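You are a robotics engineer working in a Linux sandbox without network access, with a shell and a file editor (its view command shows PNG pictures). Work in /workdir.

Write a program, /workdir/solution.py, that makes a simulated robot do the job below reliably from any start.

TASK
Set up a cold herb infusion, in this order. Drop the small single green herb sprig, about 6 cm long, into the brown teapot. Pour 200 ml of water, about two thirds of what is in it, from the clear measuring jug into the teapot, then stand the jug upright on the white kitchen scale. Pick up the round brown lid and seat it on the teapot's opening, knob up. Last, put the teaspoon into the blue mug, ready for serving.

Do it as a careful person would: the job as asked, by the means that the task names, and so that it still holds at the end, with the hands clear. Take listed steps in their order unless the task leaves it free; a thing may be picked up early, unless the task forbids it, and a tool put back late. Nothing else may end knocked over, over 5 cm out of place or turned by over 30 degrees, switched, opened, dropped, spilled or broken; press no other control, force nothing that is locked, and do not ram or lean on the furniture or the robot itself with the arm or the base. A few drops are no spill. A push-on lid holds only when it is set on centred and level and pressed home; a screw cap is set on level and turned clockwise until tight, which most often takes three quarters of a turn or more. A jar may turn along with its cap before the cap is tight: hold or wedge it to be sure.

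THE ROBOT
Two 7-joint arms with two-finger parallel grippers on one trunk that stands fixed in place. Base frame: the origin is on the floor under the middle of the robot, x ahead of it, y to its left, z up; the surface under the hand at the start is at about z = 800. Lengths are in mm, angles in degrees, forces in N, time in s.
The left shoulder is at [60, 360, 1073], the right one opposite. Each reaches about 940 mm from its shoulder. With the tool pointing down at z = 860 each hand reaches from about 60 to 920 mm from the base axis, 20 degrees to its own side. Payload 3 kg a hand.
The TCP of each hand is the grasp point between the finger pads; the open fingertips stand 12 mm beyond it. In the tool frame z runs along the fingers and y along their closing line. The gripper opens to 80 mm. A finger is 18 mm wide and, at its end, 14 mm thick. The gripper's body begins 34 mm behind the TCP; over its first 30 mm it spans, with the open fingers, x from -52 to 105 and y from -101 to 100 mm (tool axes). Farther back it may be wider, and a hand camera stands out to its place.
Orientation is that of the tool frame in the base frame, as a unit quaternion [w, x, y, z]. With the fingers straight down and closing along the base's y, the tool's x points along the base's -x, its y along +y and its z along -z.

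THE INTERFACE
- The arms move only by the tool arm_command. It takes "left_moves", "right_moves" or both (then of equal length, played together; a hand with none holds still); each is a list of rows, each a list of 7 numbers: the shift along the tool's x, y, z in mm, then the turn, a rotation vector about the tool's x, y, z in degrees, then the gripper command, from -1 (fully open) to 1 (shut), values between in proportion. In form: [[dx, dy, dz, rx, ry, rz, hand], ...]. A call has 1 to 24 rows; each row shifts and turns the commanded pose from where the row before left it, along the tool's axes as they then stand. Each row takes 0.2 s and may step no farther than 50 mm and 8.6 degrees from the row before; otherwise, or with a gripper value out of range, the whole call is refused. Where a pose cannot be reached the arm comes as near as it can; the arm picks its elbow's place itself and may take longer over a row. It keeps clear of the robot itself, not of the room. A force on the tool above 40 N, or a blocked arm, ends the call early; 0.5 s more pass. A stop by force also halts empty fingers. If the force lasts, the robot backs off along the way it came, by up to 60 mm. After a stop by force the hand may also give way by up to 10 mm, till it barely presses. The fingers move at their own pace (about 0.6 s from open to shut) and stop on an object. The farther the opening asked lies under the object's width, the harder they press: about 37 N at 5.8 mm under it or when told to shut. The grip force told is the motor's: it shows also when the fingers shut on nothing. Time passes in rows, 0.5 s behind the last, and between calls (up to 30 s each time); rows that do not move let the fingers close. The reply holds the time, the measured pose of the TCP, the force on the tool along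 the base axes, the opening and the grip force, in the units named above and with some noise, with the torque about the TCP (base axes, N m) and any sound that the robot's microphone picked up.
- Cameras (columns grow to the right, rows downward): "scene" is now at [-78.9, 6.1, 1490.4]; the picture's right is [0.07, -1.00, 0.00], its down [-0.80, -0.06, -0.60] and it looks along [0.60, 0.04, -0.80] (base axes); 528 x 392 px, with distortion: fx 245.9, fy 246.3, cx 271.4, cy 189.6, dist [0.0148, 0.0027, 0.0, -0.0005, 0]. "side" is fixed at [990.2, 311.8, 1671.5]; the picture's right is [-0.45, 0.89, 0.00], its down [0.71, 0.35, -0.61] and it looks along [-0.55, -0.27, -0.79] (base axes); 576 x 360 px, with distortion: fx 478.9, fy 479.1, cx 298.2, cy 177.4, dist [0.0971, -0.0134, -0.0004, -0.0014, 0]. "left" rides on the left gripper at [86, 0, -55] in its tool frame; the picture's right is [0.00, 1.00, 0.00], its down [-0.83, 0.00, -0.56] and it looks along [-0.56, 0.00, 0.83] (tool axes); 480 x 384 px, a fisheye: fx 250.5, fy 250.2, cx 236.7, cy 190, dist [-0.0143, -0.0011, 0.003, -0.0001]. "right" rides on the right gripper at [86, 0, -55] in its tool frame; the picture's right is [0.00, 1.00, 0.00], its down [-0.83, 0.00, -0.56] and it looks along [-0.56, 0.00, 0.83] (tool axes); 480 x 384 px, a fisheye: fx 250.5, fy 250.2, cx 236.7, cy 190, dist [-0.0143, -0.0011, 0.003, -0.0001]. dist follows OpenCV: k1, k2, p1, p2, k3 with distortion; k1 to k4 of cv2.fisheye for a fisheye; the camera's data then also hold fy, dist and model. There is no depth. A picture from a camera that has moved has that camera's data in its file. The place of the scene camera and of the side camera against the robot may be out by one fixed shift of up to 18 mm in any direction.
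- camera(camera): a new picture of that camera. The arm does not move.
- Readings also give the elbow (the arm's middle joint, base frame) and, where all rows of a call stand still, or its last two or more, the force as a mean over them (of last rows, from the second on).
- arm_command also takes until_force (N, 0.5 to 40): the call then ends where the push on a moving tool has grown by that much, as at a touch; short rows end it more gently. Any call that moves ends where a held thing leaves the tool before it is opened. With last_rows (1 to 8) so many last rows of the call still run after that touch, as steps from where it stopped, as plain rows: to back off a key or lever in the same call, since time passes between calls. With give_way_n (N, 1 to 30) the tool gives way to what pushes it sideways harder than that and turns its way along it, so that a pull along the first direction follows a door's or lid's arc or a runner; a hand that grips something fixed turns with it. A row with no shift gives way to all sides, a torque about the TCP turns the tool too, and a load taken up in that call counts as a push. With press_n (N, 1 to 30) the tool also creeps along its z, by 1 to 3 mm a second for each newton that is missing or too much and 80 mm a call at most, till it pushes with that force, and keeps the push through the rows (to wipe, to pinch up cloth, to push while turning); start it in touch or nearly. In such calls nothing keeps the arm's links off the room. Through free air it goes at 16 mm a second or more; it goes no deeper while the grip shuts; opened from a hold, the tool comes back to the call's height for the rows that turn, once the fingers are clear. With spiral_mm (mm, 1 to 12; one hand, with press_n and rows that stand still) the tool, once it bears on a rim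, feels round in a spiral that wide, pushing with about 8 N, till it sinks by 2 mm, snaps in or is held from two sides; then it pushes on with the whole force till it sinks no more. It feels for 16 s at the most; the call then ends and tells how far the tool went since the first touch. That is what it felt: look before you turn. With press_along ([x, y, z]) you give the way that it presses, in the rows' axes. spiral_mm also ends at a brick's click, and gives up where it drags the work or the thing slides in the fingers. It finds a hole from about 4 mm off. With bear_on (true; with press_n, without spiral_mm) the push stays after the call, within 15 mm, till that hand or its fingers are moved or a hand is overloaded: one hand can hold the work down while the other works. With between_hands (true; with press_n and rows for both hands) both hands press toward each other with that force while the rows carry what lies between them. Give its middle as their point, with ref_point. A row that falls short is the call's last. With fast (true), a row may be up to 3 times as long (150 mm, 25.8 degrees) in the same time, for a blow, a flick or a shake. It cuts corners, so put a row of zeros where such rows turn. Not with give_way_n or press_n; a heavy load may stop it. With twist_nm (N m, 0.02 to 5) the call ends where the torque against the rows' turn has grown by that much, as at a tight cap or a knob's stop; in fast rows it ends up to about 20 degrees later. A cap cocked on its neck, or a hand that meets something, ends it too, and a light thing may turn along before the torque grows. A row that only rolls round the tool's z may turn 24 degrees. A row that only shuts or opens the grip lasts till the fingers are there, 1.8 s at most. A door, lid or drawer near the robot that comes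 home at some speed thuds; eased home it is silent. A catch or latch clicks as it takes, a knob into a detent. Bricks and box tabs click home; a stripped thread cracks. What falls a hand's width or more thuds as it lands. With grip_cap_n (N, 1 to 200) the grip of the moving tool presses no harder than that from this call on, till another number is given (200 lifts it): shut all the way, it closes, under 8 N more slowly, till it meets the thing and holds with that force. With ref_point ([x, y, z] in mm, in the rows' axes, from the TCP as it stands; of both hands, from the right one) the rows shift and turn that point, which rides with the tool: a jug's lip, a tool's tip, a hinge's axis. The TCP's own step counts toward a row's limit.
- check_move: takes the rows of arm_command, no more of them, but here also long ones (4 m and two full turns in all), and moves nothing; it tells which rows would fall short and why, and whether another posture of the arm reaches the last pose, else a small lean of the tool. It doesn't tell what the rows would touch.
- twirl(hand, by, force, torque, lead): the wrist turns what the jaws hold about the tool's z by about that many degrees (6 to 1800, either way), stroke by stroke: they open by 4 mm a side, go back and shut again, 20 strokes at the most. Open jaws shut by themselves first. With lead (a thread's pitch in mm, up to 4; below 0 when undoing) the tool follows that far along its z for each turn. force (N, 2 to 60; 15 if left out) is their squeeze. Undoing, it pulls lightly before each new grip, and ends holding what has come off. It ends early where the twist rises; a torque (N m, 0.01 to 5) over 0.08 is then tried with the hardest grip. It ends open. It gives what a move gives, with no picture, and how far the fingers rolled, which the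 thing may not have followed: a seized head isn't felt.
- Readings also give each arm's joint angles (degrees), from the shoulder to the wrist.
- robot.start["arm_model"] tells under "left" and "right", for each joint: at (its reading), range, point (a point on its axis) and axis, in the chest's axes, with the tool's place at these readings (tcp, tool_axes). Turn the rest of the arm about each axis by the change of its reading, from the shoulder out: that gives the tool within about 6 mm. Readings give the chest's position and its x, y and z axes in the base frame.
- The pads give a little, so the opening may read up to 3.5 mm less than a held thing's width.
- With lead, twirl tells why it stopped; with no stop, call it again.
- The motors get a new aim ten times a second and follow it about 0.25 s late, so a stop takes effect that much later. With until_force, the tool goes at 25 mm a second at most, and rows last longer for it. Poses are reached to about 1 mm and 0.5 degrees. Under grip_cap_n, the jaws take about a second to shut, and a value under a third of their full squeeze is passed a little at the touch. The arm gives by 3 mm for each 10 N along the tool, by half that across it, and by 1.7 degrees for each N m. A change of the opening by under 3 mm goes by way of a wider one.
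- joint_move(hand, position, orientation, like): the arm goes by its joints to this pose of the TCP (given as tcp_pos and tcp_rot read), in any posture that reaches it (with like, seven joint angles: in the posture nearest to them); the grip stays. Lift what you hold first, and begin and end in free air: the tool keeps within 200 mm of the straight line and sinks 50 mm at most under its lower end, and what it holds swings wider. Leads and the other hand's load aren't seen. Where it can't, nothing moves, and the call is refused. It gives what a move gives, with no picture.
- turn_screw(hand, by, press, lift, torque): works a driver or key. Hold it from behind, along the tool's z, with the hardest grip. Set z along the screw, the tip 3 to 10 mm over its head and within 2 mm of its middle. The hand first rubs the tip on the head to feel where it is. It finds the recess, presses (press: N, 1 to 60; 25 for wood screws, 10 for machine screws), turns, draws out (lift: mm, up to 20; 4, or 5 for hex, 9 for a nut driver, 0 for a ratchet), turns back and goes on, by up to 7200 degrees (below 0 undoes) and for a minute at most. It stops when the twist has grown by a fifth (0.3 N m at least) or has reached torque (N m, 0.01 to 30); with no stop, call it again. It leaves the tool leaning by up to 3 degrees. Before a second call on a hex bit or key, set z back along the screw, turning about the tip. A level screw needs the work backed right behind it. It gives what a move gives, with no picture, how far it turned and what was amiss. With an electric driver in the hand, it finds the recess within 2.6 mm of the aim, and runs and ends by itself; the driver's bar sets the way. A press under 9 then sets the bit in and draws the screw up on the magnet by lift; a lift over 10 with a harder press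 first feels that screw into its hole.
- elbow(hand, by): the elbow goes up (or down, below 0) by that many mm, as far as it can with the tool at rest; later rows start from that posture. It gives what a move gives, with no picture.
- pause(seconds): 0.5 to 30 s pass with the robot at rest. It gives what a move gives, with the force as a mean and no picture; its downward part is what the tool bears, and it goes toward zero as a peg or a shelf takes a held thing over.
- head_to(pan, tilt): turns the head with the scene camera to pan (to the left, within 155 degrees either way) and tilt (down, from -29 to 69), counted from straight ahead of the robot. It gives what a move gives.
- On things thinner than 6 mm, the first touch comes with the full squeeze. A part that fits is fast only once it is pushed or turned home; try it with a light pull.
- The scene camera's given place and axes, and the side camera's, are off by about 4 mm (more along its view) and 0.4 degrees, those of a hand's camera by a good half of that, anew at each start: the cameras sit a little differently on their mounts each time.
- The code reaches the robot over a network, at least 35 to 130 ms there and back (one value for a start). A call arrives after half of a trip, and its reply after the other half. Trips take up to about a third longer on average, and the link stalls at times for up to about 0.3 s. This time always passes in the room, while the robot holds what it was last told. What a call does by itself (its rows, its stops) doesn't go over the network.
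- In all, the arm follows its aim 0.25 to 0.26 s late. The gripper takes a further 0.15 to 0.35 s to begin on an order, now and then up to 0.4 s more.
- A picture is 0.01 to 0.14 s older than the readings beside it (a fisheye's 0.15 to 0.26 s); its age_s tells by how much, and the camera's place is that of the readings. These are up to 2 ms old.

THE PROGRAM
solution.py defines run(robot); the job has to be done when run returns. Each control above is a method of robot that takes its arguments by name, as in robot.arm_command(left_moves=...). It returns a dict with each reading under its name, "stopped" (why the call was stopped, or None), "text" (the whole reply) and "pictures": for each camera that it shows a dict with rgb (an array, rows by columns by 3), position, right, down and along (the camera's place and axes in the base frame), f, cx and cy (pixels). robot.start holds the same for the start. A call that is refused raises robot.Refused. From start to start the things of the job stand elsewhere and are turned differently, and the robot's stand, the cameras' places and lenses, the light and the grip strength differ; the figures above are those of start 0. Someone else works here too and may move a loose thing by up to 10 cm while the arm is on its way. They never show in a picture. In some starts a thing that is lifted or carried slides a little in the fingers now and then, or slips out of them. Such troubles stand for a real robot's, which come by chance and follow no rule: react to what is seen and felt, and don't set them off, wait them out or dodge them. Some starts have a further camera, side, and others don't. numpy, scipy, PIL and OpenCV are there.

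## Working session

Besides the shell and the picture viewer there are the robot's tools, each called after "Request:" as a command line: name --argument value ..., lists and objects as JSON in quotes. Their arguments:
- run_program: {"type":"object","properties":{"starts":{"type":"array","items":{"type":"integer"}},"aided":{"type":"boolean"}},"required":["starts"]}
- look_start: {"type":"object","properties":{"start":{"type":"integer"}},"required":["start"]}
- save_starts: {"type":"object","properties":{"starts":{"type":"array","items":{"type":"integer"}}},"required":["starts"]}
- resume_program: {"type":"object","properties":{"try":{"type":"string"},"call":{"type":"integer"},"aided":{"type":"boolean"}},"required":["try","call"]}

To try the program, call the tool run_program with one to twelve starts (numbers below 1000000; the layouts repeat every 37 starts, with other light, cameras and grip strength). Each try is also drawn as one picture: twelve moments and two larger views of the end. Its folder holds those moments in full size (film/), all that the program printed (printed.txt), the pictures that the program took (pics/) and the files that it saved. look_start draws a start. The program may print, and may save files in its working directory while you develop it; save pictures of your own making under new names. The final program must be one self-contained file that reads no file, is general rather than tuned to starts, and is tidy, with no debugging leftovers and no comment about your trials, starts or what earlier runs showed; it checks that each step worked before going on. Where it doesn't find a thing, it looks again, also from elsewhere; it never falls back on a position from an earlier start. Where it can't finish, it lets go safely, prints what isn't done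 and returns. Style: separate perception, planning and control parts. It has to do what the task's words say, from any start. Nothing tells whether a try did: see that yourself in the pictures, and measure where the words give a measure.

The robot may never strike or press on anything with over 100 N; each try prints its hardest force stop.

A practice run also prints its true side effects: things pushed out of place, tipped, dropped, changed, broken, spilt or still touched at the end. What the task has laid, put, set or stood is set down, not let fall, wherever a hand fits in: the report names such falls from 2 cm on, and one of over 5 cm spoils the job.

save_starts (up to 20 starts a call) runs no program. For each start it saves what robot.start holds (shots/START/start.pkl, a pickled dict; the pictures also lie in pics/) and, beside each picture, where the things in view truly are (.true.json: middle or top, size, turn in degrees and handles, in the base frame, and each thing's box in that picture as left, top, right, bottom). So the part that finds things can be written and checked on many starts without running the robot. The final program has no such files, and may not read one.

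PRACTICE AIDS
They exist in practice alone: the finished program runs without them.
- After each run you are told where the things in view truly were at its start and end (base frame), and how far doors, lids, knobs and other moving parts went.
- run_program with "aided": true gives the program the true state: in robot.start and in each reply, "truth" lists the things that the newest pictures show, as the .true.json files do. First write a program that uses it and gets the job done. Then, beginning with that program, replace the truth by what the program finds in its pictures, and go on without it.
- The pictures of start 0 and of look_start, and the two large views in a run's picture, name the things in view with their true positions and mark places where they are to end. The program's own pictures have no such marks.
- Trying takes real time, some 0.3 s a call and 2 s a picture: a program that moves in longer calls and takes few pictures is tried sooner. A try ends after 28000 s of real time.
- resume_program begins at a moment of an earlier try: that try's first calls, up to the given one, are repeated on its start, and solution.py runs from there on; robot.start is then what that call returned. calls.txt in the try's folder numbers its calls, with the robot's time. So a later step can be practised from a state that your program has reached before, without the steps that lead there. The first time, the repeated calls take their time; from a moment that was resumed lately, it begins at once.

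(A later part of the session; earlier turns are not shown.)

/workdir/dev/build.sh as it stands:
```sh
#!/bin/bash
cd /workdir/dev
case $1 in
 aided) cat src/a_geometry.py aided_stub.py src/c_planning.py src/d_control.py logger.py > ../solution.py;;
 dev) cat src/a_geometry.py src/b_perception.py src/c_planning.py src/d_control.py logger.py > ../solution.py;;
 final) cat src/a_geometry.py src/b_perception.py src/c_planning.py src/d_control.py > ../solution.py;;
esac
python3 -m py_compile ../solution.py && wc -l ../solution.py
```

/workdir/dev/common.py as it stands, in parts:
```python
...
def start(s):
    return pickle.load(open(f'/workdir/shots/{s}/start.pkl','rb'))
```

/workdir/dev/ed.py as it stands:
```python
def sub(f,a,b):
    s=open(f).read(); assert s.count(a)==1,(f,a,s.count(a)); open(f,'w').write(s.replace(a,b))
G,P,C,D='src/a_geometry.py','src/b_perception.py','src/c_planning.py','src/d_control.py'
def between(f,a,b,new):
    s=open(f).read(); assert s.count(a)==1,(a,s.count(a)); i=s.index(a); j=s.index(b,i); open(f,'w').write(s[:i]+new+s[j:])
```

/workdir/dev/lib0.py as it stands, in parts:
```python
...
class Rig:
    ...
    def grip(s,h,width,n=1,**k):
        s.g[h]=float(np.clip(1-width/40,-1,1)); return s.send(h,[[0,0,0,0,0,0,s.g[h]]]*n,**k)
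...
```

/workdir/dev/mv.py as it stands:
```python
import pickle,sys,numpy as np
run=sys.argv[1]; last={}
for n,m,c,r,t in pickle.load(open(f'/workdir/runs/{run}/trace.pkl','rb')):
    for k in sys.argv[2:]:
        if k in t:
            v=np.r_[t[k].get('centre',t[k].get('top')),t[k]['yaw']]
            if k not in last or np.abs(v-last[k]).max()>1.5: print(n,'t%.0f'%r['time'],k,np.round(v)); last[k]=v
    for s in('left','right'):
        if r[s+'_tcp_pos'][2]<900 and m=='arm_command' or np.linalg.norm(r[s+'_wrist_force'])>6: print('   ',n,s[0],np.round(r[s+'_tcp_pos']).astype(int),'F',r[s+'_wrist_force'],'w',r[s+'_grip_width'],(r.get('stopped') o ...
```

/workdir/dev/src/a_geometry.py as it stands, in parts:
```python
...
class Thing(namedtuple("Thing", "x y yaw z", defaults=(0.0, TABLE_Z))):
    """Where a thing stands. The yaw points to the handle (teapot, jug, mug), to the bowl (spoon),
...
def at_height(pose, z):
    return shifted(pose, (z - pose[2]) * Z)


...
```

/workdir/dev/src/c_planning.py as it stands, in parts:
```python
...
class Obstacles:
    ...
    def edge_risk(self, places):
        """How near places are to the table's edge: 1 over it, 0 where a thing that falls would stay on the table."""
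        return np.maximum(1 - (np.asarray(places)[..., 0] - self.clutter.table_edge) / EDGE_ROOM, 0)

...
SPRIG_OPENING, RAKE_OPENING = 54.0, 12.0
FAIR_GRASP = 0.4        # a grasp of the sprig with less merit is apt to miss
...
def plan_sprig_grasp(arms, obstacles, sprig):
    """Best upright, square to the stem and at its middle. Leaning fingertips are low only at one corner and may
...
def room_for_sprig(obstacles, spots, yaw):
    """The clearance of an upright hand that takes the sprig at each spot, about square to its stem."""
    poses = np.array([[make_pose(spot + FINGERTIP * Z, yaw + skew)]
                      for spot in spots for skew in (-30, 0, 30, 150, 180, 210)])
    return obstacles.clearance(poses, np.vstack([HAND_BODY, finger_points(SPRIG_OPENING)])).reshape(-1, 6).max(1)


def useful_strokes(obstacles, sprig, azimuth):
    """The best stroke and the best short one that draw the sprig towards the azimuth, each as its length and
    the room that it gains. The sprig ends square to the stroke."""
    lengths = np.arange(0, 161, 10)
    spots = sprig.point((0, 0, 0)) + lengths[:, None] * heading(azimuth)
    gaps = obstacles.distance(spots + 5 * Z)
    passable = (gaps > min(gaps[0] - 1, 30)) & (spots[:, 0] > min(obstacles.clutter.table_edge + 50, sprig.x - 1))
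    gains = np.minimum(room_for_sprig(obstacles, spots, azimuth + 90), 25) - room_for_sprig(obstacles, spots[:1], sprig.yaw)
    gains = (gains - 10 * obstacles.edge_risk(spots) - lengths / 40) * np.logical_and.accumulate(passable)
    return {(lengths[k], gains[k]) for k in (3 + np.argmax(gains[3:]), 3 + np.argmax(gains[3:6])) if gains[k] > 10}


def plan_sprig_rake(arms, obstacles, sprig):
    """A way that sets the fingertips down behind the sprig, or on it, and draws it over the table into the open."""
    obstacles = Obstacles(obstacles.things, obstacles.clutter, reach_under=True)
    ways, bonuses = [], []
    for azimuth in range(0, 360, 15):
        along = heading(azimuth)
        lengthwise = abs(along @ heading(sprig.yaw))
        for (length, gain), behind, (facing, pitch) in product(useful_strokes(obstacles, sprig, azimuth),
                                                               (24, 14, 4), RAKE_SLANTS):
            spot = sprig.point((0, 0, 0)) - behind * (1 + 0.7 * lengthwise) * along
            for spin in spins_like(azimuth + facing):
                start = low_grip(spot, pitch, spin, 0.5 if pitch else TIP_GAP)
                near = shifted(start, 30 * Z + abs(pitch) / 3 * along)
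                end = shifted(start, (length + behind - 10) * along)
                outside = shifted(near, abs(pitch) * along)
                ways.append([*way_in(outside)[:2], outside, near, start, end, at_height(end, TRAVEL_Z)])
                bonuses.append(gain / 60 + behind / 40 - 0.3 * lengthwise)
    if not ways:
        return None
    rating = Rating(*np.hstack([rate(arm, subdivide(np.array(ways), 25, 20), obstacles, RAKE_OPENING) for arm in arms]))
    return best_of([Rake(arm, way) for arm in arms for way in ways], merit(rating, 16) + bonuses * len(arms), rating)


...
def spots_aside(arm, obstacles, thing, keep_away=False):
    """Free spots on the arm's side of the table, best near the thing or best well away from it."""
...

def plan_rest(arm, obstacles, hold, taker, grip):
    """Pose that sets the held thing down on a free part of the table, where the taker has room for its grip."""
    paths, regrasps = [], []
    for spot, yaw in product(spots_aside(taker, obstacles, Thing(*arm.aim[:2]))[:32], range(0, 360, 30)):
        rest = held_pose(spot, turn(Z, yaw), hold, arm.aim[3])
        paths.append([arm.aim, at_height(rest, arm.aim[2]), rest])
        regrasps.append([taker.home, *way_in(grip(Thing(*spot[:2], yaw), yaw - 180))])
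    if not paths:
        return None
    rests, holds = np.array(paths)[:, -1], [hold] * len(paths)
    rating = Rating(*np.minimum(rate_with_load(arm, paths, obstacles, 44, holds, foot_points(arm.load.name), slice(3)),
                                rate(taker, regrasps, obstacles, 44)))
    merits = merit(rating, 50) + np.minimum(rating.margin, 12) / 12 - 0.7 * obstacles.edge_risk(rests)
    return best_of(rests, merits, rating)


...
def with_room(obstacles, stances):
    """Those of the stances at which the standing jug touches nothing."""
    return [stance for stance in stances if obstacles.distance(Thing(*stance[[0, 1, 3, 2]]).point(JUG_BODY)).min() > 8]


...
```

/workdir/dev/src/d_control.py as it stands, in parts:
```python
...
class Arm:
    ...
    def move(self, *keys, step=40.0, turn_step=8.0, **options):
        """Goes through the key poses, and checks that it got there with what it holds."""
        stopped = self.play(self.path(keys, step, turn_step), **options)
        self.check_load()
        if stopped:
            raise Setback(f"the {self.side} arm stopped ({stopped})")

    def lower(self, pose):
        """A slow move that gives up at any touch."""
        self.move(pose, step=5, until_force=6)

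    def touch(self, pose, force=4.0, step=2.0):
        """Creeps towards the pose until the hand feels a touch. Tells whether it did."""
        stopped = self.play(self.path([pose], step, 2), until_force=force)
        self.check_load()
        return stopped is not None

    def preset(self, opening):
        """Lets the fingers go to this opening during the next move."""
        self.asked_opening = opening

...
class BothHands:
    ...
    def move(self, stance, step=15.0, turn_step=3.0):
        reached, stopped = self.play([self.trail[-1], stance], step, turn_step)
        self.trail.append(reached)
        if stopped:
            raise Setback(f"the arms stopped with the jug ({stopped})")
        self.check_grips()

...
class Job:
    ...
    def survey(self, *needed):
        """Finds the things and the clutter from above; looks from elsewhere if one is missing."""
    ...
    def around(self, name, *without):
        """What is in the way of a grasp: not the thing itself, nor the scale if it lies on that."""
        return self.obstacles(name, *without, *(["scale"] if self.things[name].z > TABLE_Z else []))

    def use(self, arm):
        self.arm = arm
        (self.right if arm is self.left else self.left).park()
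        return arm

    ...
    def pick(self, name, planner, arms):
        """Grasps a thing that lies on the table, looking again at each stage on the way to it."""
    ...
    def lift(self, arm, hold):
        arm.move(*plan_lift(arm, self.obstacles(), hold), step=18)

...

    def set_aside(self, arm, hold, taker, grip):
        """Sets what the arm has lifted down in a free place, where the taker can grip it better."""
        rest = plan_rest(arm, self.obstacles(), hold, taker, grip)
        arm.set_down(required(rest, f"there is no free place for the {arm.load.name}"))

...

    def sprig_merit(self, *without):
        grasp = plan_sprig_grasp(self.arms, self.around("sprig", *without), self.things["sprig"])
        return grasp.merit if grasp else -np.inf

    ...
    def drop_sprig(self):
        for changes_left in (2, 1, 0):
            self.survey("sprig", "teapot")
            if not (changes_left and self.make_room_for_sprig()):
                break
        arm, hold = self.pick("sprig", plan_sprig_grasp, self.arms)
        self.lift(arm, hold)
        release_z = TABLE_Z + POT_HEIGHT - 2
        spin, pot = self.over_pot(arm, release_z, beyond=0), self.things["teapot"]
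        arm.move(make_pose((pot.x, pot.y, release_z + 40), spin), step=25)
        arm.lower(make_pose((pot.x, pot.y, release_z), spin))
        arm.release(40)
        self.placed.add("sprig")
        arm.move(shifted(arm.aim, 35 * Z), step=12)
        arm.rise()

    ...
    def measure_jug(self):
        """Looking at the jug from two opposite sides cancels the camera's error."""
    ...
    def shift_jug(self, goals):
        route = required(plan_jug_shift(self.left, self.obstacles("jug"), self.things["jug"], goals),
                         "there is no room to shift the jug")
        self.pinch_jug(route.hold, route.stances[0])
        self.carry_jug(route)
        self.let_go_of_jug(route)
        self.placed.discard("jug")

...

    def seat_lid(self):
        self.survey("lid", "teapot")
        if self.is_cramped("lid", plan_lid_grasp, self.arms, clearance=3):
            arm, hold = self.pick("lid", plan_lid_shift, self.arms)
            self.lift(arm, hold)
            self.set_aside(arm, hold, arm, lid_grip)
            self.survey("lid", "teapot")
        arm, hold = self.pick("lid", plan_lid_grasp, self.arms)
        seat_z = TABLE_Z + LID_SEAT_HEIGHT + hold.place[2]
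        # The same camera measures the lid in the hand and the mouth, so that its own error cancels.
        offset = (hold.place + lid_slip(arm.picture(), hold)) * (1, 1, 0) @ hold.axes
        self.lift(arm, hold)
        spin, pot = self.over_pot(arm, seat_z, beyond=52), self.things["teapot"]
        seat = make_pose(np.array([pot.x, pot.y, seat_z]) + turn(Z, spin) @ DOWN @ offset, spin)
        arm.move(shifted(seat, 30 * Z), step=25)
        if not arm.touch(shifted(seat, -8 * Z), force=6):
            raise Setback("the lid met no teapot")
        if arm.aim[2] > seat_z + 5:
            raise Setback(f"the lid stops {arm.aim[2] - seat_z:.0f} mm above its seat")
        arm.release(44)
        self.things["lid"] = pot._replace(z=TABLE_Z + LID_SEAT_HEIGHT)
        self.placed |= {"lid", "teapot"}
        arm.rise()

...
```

```bash
cd /workdir/dev; cat > /tmp/e.py <<'EOF'
exec(open('ed.py').read())
between(D,"    def sprig_merit(self, *without):",'''        arm, hold = self.pick("sprig"''','''    def has_fair_grasp(self, obstacles):
        grasp = plan_sprig_grasp(self.arms, obstacles, self.things["sprig"])
        return grasp is not None and grasp.merit > FAIR_GRASP

    def rake_sprig(self, rake):
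        arm, (high, above, outside, near, start, end, up) = self.use(rake.arm), rake.way
        arm.preset(RAKE_OPENING)
        arm.move(high, above)
        arm.lower(outside)
        arm.lower(near)
        if arm.touch(start, force=3, step=1):       # on a leaf: with a light push it follows the fingertips
            arm.move(at_height(arm.aim, max(start[2], arm.aim[2] - 2.5)))
        arm.touch(at_height(end, max(end[2], arm.aim[2] - 1)), force=10, step=4)
        arm.move(at_height(arm.aim, up[2]), step=15)

    def take_jug_away(self, avoid):
        self.measure_jug()
        obstacles = self.obstacles("jug")
        spots = spots_aside(self.left, obstacles, avoid, keep_away=True)
        self.shift_jug(with_room(obstacles, [np.r_[spot, self.things["jug"].yaw, 0.0] for spot in spots]))

    def make_room_for_sprig(self):
        """If the sprig has only poor grasps, draws it into the open, or else takes away what hinders that.
        Tells whether it did either."""
        sprig = self.things["sprig"]
        if self.has_fair_grasp(self.around("sprig")):
            return False
        rake = plan_sprig_rake(self.arms, self.around("sprig"), sprig)
        if rake:
            self.rake_sprig(rake)
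            return True
        for name, take_away in (("lid", self.shift_lid), ("jug", self.take_jug_away)):
            freed = self.around("sprig", name)
            if self.has_fair_grasp(freed) or plan_sprig_rake(self.arms, freed, sprig):
                take_away(avoid=sprig)
                return True
        return False

    def drop_sprig(self):
        for changes_left in (3, 2, 1, 0):
            self.survey("sprig", "teapot")
            if not (changes_left and self.make_room_for_sprig()):
                break
''')
sub(D,'''    def seat_lid(self):
''','''    def shift_lid(self, avoid=None):
        arm, hold = self.pick("lid", plan_lid_shift, self.arms)
        self.lift(arm, hold)
        self.set_aside(arm, hold, arm, lid_grip, avoid)

    def seat_lid(self):
''')
sub(D,'''            arm, hold = self.pick("lid", plan_lid_shift, self.arms)
            self.lift(arm, hold)
            self.set_aside(arm, hold, arm, lid_grip)
''','''            self.shift_lid()
''')
sub(D,"def set_aside(self, arm, hold, taker, grip):","def set_aside(self, arm, hold, taker, grip, avoid=None):")
sub(D,"hold, taker, grip)\n        arm.set_down","hold, taker, grip, avoid)\n        arm.set_down")
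sub(C,'''def plan_rest(arm, obstacles, hold, taker, grip):
    """Pose that sets the held thing down on a free part of the table, where the taker has room for its grip."""
    paths, regrasps = [], []
    for spot, yaw in product(spots_aside(taker, obstacles, Thing(*arm.aim[:2]))[:32], range(0, 360, 30)):''',
'''def plan_rest(arm, obstacles, hold, taker, grip, avoid):
    """Pose that sets the held thing down on a free part of the table, where the taker has room for its grip.
    That is nearby, unless there is a thing to avoid."""
    spots = spots_aside(taker, obstacles, avoid or Thing(*arm.aim[:2]), keep_away=avoid is not None)
    paths, regrasps = [], []
    for spot, yaw in product(spots[:32], range(0, 360, 30)):''')
sub(C,"gain / 60 + behind / 40 - 0.3 * lengthwise","gain / 60 + behind / 25 - 0.3 * lengthwise")
sub(C,'''    gains = np.minimum(room_for_sprig(obstacles, spots, azimuth + 90), 25) - room_for_sprig(obstacles, spots[:1], sprig.yaw)
    gains = (gains - 10 * obstacles.edge_risk(spots) - lengths / 40) * np.logical_and.accumulate(passable)
''','''    before, after = room_for_sprig(obstacles, spots[:1], sprig.yaw), room_for_sprig(obstacles, spots, azimuth + 90)
    gains = np.minimum(after, 25) - before - 10 * obstacles.edge_risk(spots) - lengths / 40
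    gains *= np.logical_and.accumulate(passable)
''')
EOF
python3 /tmp/e.py; awk 'length>120{print FILENAME": "FNR}' src/*; time (TB=1 python3 mock.py 0 > /tmp/m0.txt); grep -E "Setback|Stopping|LIMIT|RAKE|Error" /tmp/m0.txt | cut -c1-330; wc -l /tmp/m0.txt;  time (TB=1 W=900 MOVE=sprig python3 mock.py 1 > /tmp/m1.txt); grep -E "Setback|Stopping|LIMIT|RAKE|Error|None" /tmp/m1.txt | sed 's/|pour.*//' | cut -c1-330
```

```text
37 /tmp/m0.txt
17/1 m16 spri r40,21|spri r45,21
21/1 m14 spri None|spri l24,15W|rout l12 t0|spri l19,4|spri RAKE r [-52.  52.]|spri r41,24|spri r42,24
28/1 m19 spri None|spri l23,21|rout l12 t0|spri l23,21
32/1 m15 spri r48,6|spri RAKE r [-43.  11.]|spri l22,19
35/1 m19 spri r13,10|spri None|spri r13,10|spri None|spri l15,30|rout l12 t0|spri l15,30
36/1 m11 spri l9,15
real	2m54.726s
user	5m40.413s
sys	0m1.723s

real	3m37.281s
user	7m2.889s
sys	0m1.815s
```

```bash
cd /workdir/dev; sed 's/|pour.*//' /tmp/m0.txt | grep -E "rout|lid_" | cut -c1-200; time (TB=1 W=1200 MOVE=sprig,lid,spoon,jug,mug python3 mock.py 2 > /tmp/m2.txt); grep -E "Setback|Stopping|LIMIT|Error" /tmp/m2.txt | cut -c1-600; echo; sed 's/|pour.*//' /tmp/m2.txt | grep -E "rout|lid_|RAKE" | cut -c1-200; ./build.sh final; python3 -m pyflakes ../solution.py 2>&1 | head; cp -r src src_v9; cp ../solution.py final_v9.py
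```

```text
 4/2 m20 spri l31,3|spri None|spri l31,3|spri RAKE r [-94.   0.]|lid_S r21,20|lid_S r22,20|rest [ 650 -451  102]|spri l31,3|spri RAKE r [-94.   0.]|spri l18,26
 6/2 m15 spri l27,2|spri RAKE r [-43.  11.]|spri r41,16|spri r18,16
 9/2 m17 spri r7,8|spri None|spri r7,8|spri None|spri r27,57|rout l12 t0|spri r27,50|spri r26,50
12/2 m22 spri l26,4|spri RAKE l [-38. -22.]|spri r41,30
19/2 m12 spri r17,10|spri None|spri r17,10|spri None|spri r44,37|rout l12 t0|spri r44,37|spri r45,37
33/2 m17 spri r25,10|spri None|spri r25,10|spri None|spri r44,45|rout l12 t0|spri r44,42|spri r35,42
35/2 m26 spri r18,7|spri None|spri r18,7|spri RAKE r [-37. -64.]|lid_S r32,26|rest [ 575 -150   35]|spri r18,7|spri RAKE r [-37. -64.]|spri l24,17
36/2 m14 spri r9,10|spri RAKE r [-55. -32.]|spri r14,14|spri r17,14
2074 ../solution.py
python3.13: No module named pyflakes
real	4m9.873s
user	7m56.637s
sys	0m2.140s
```

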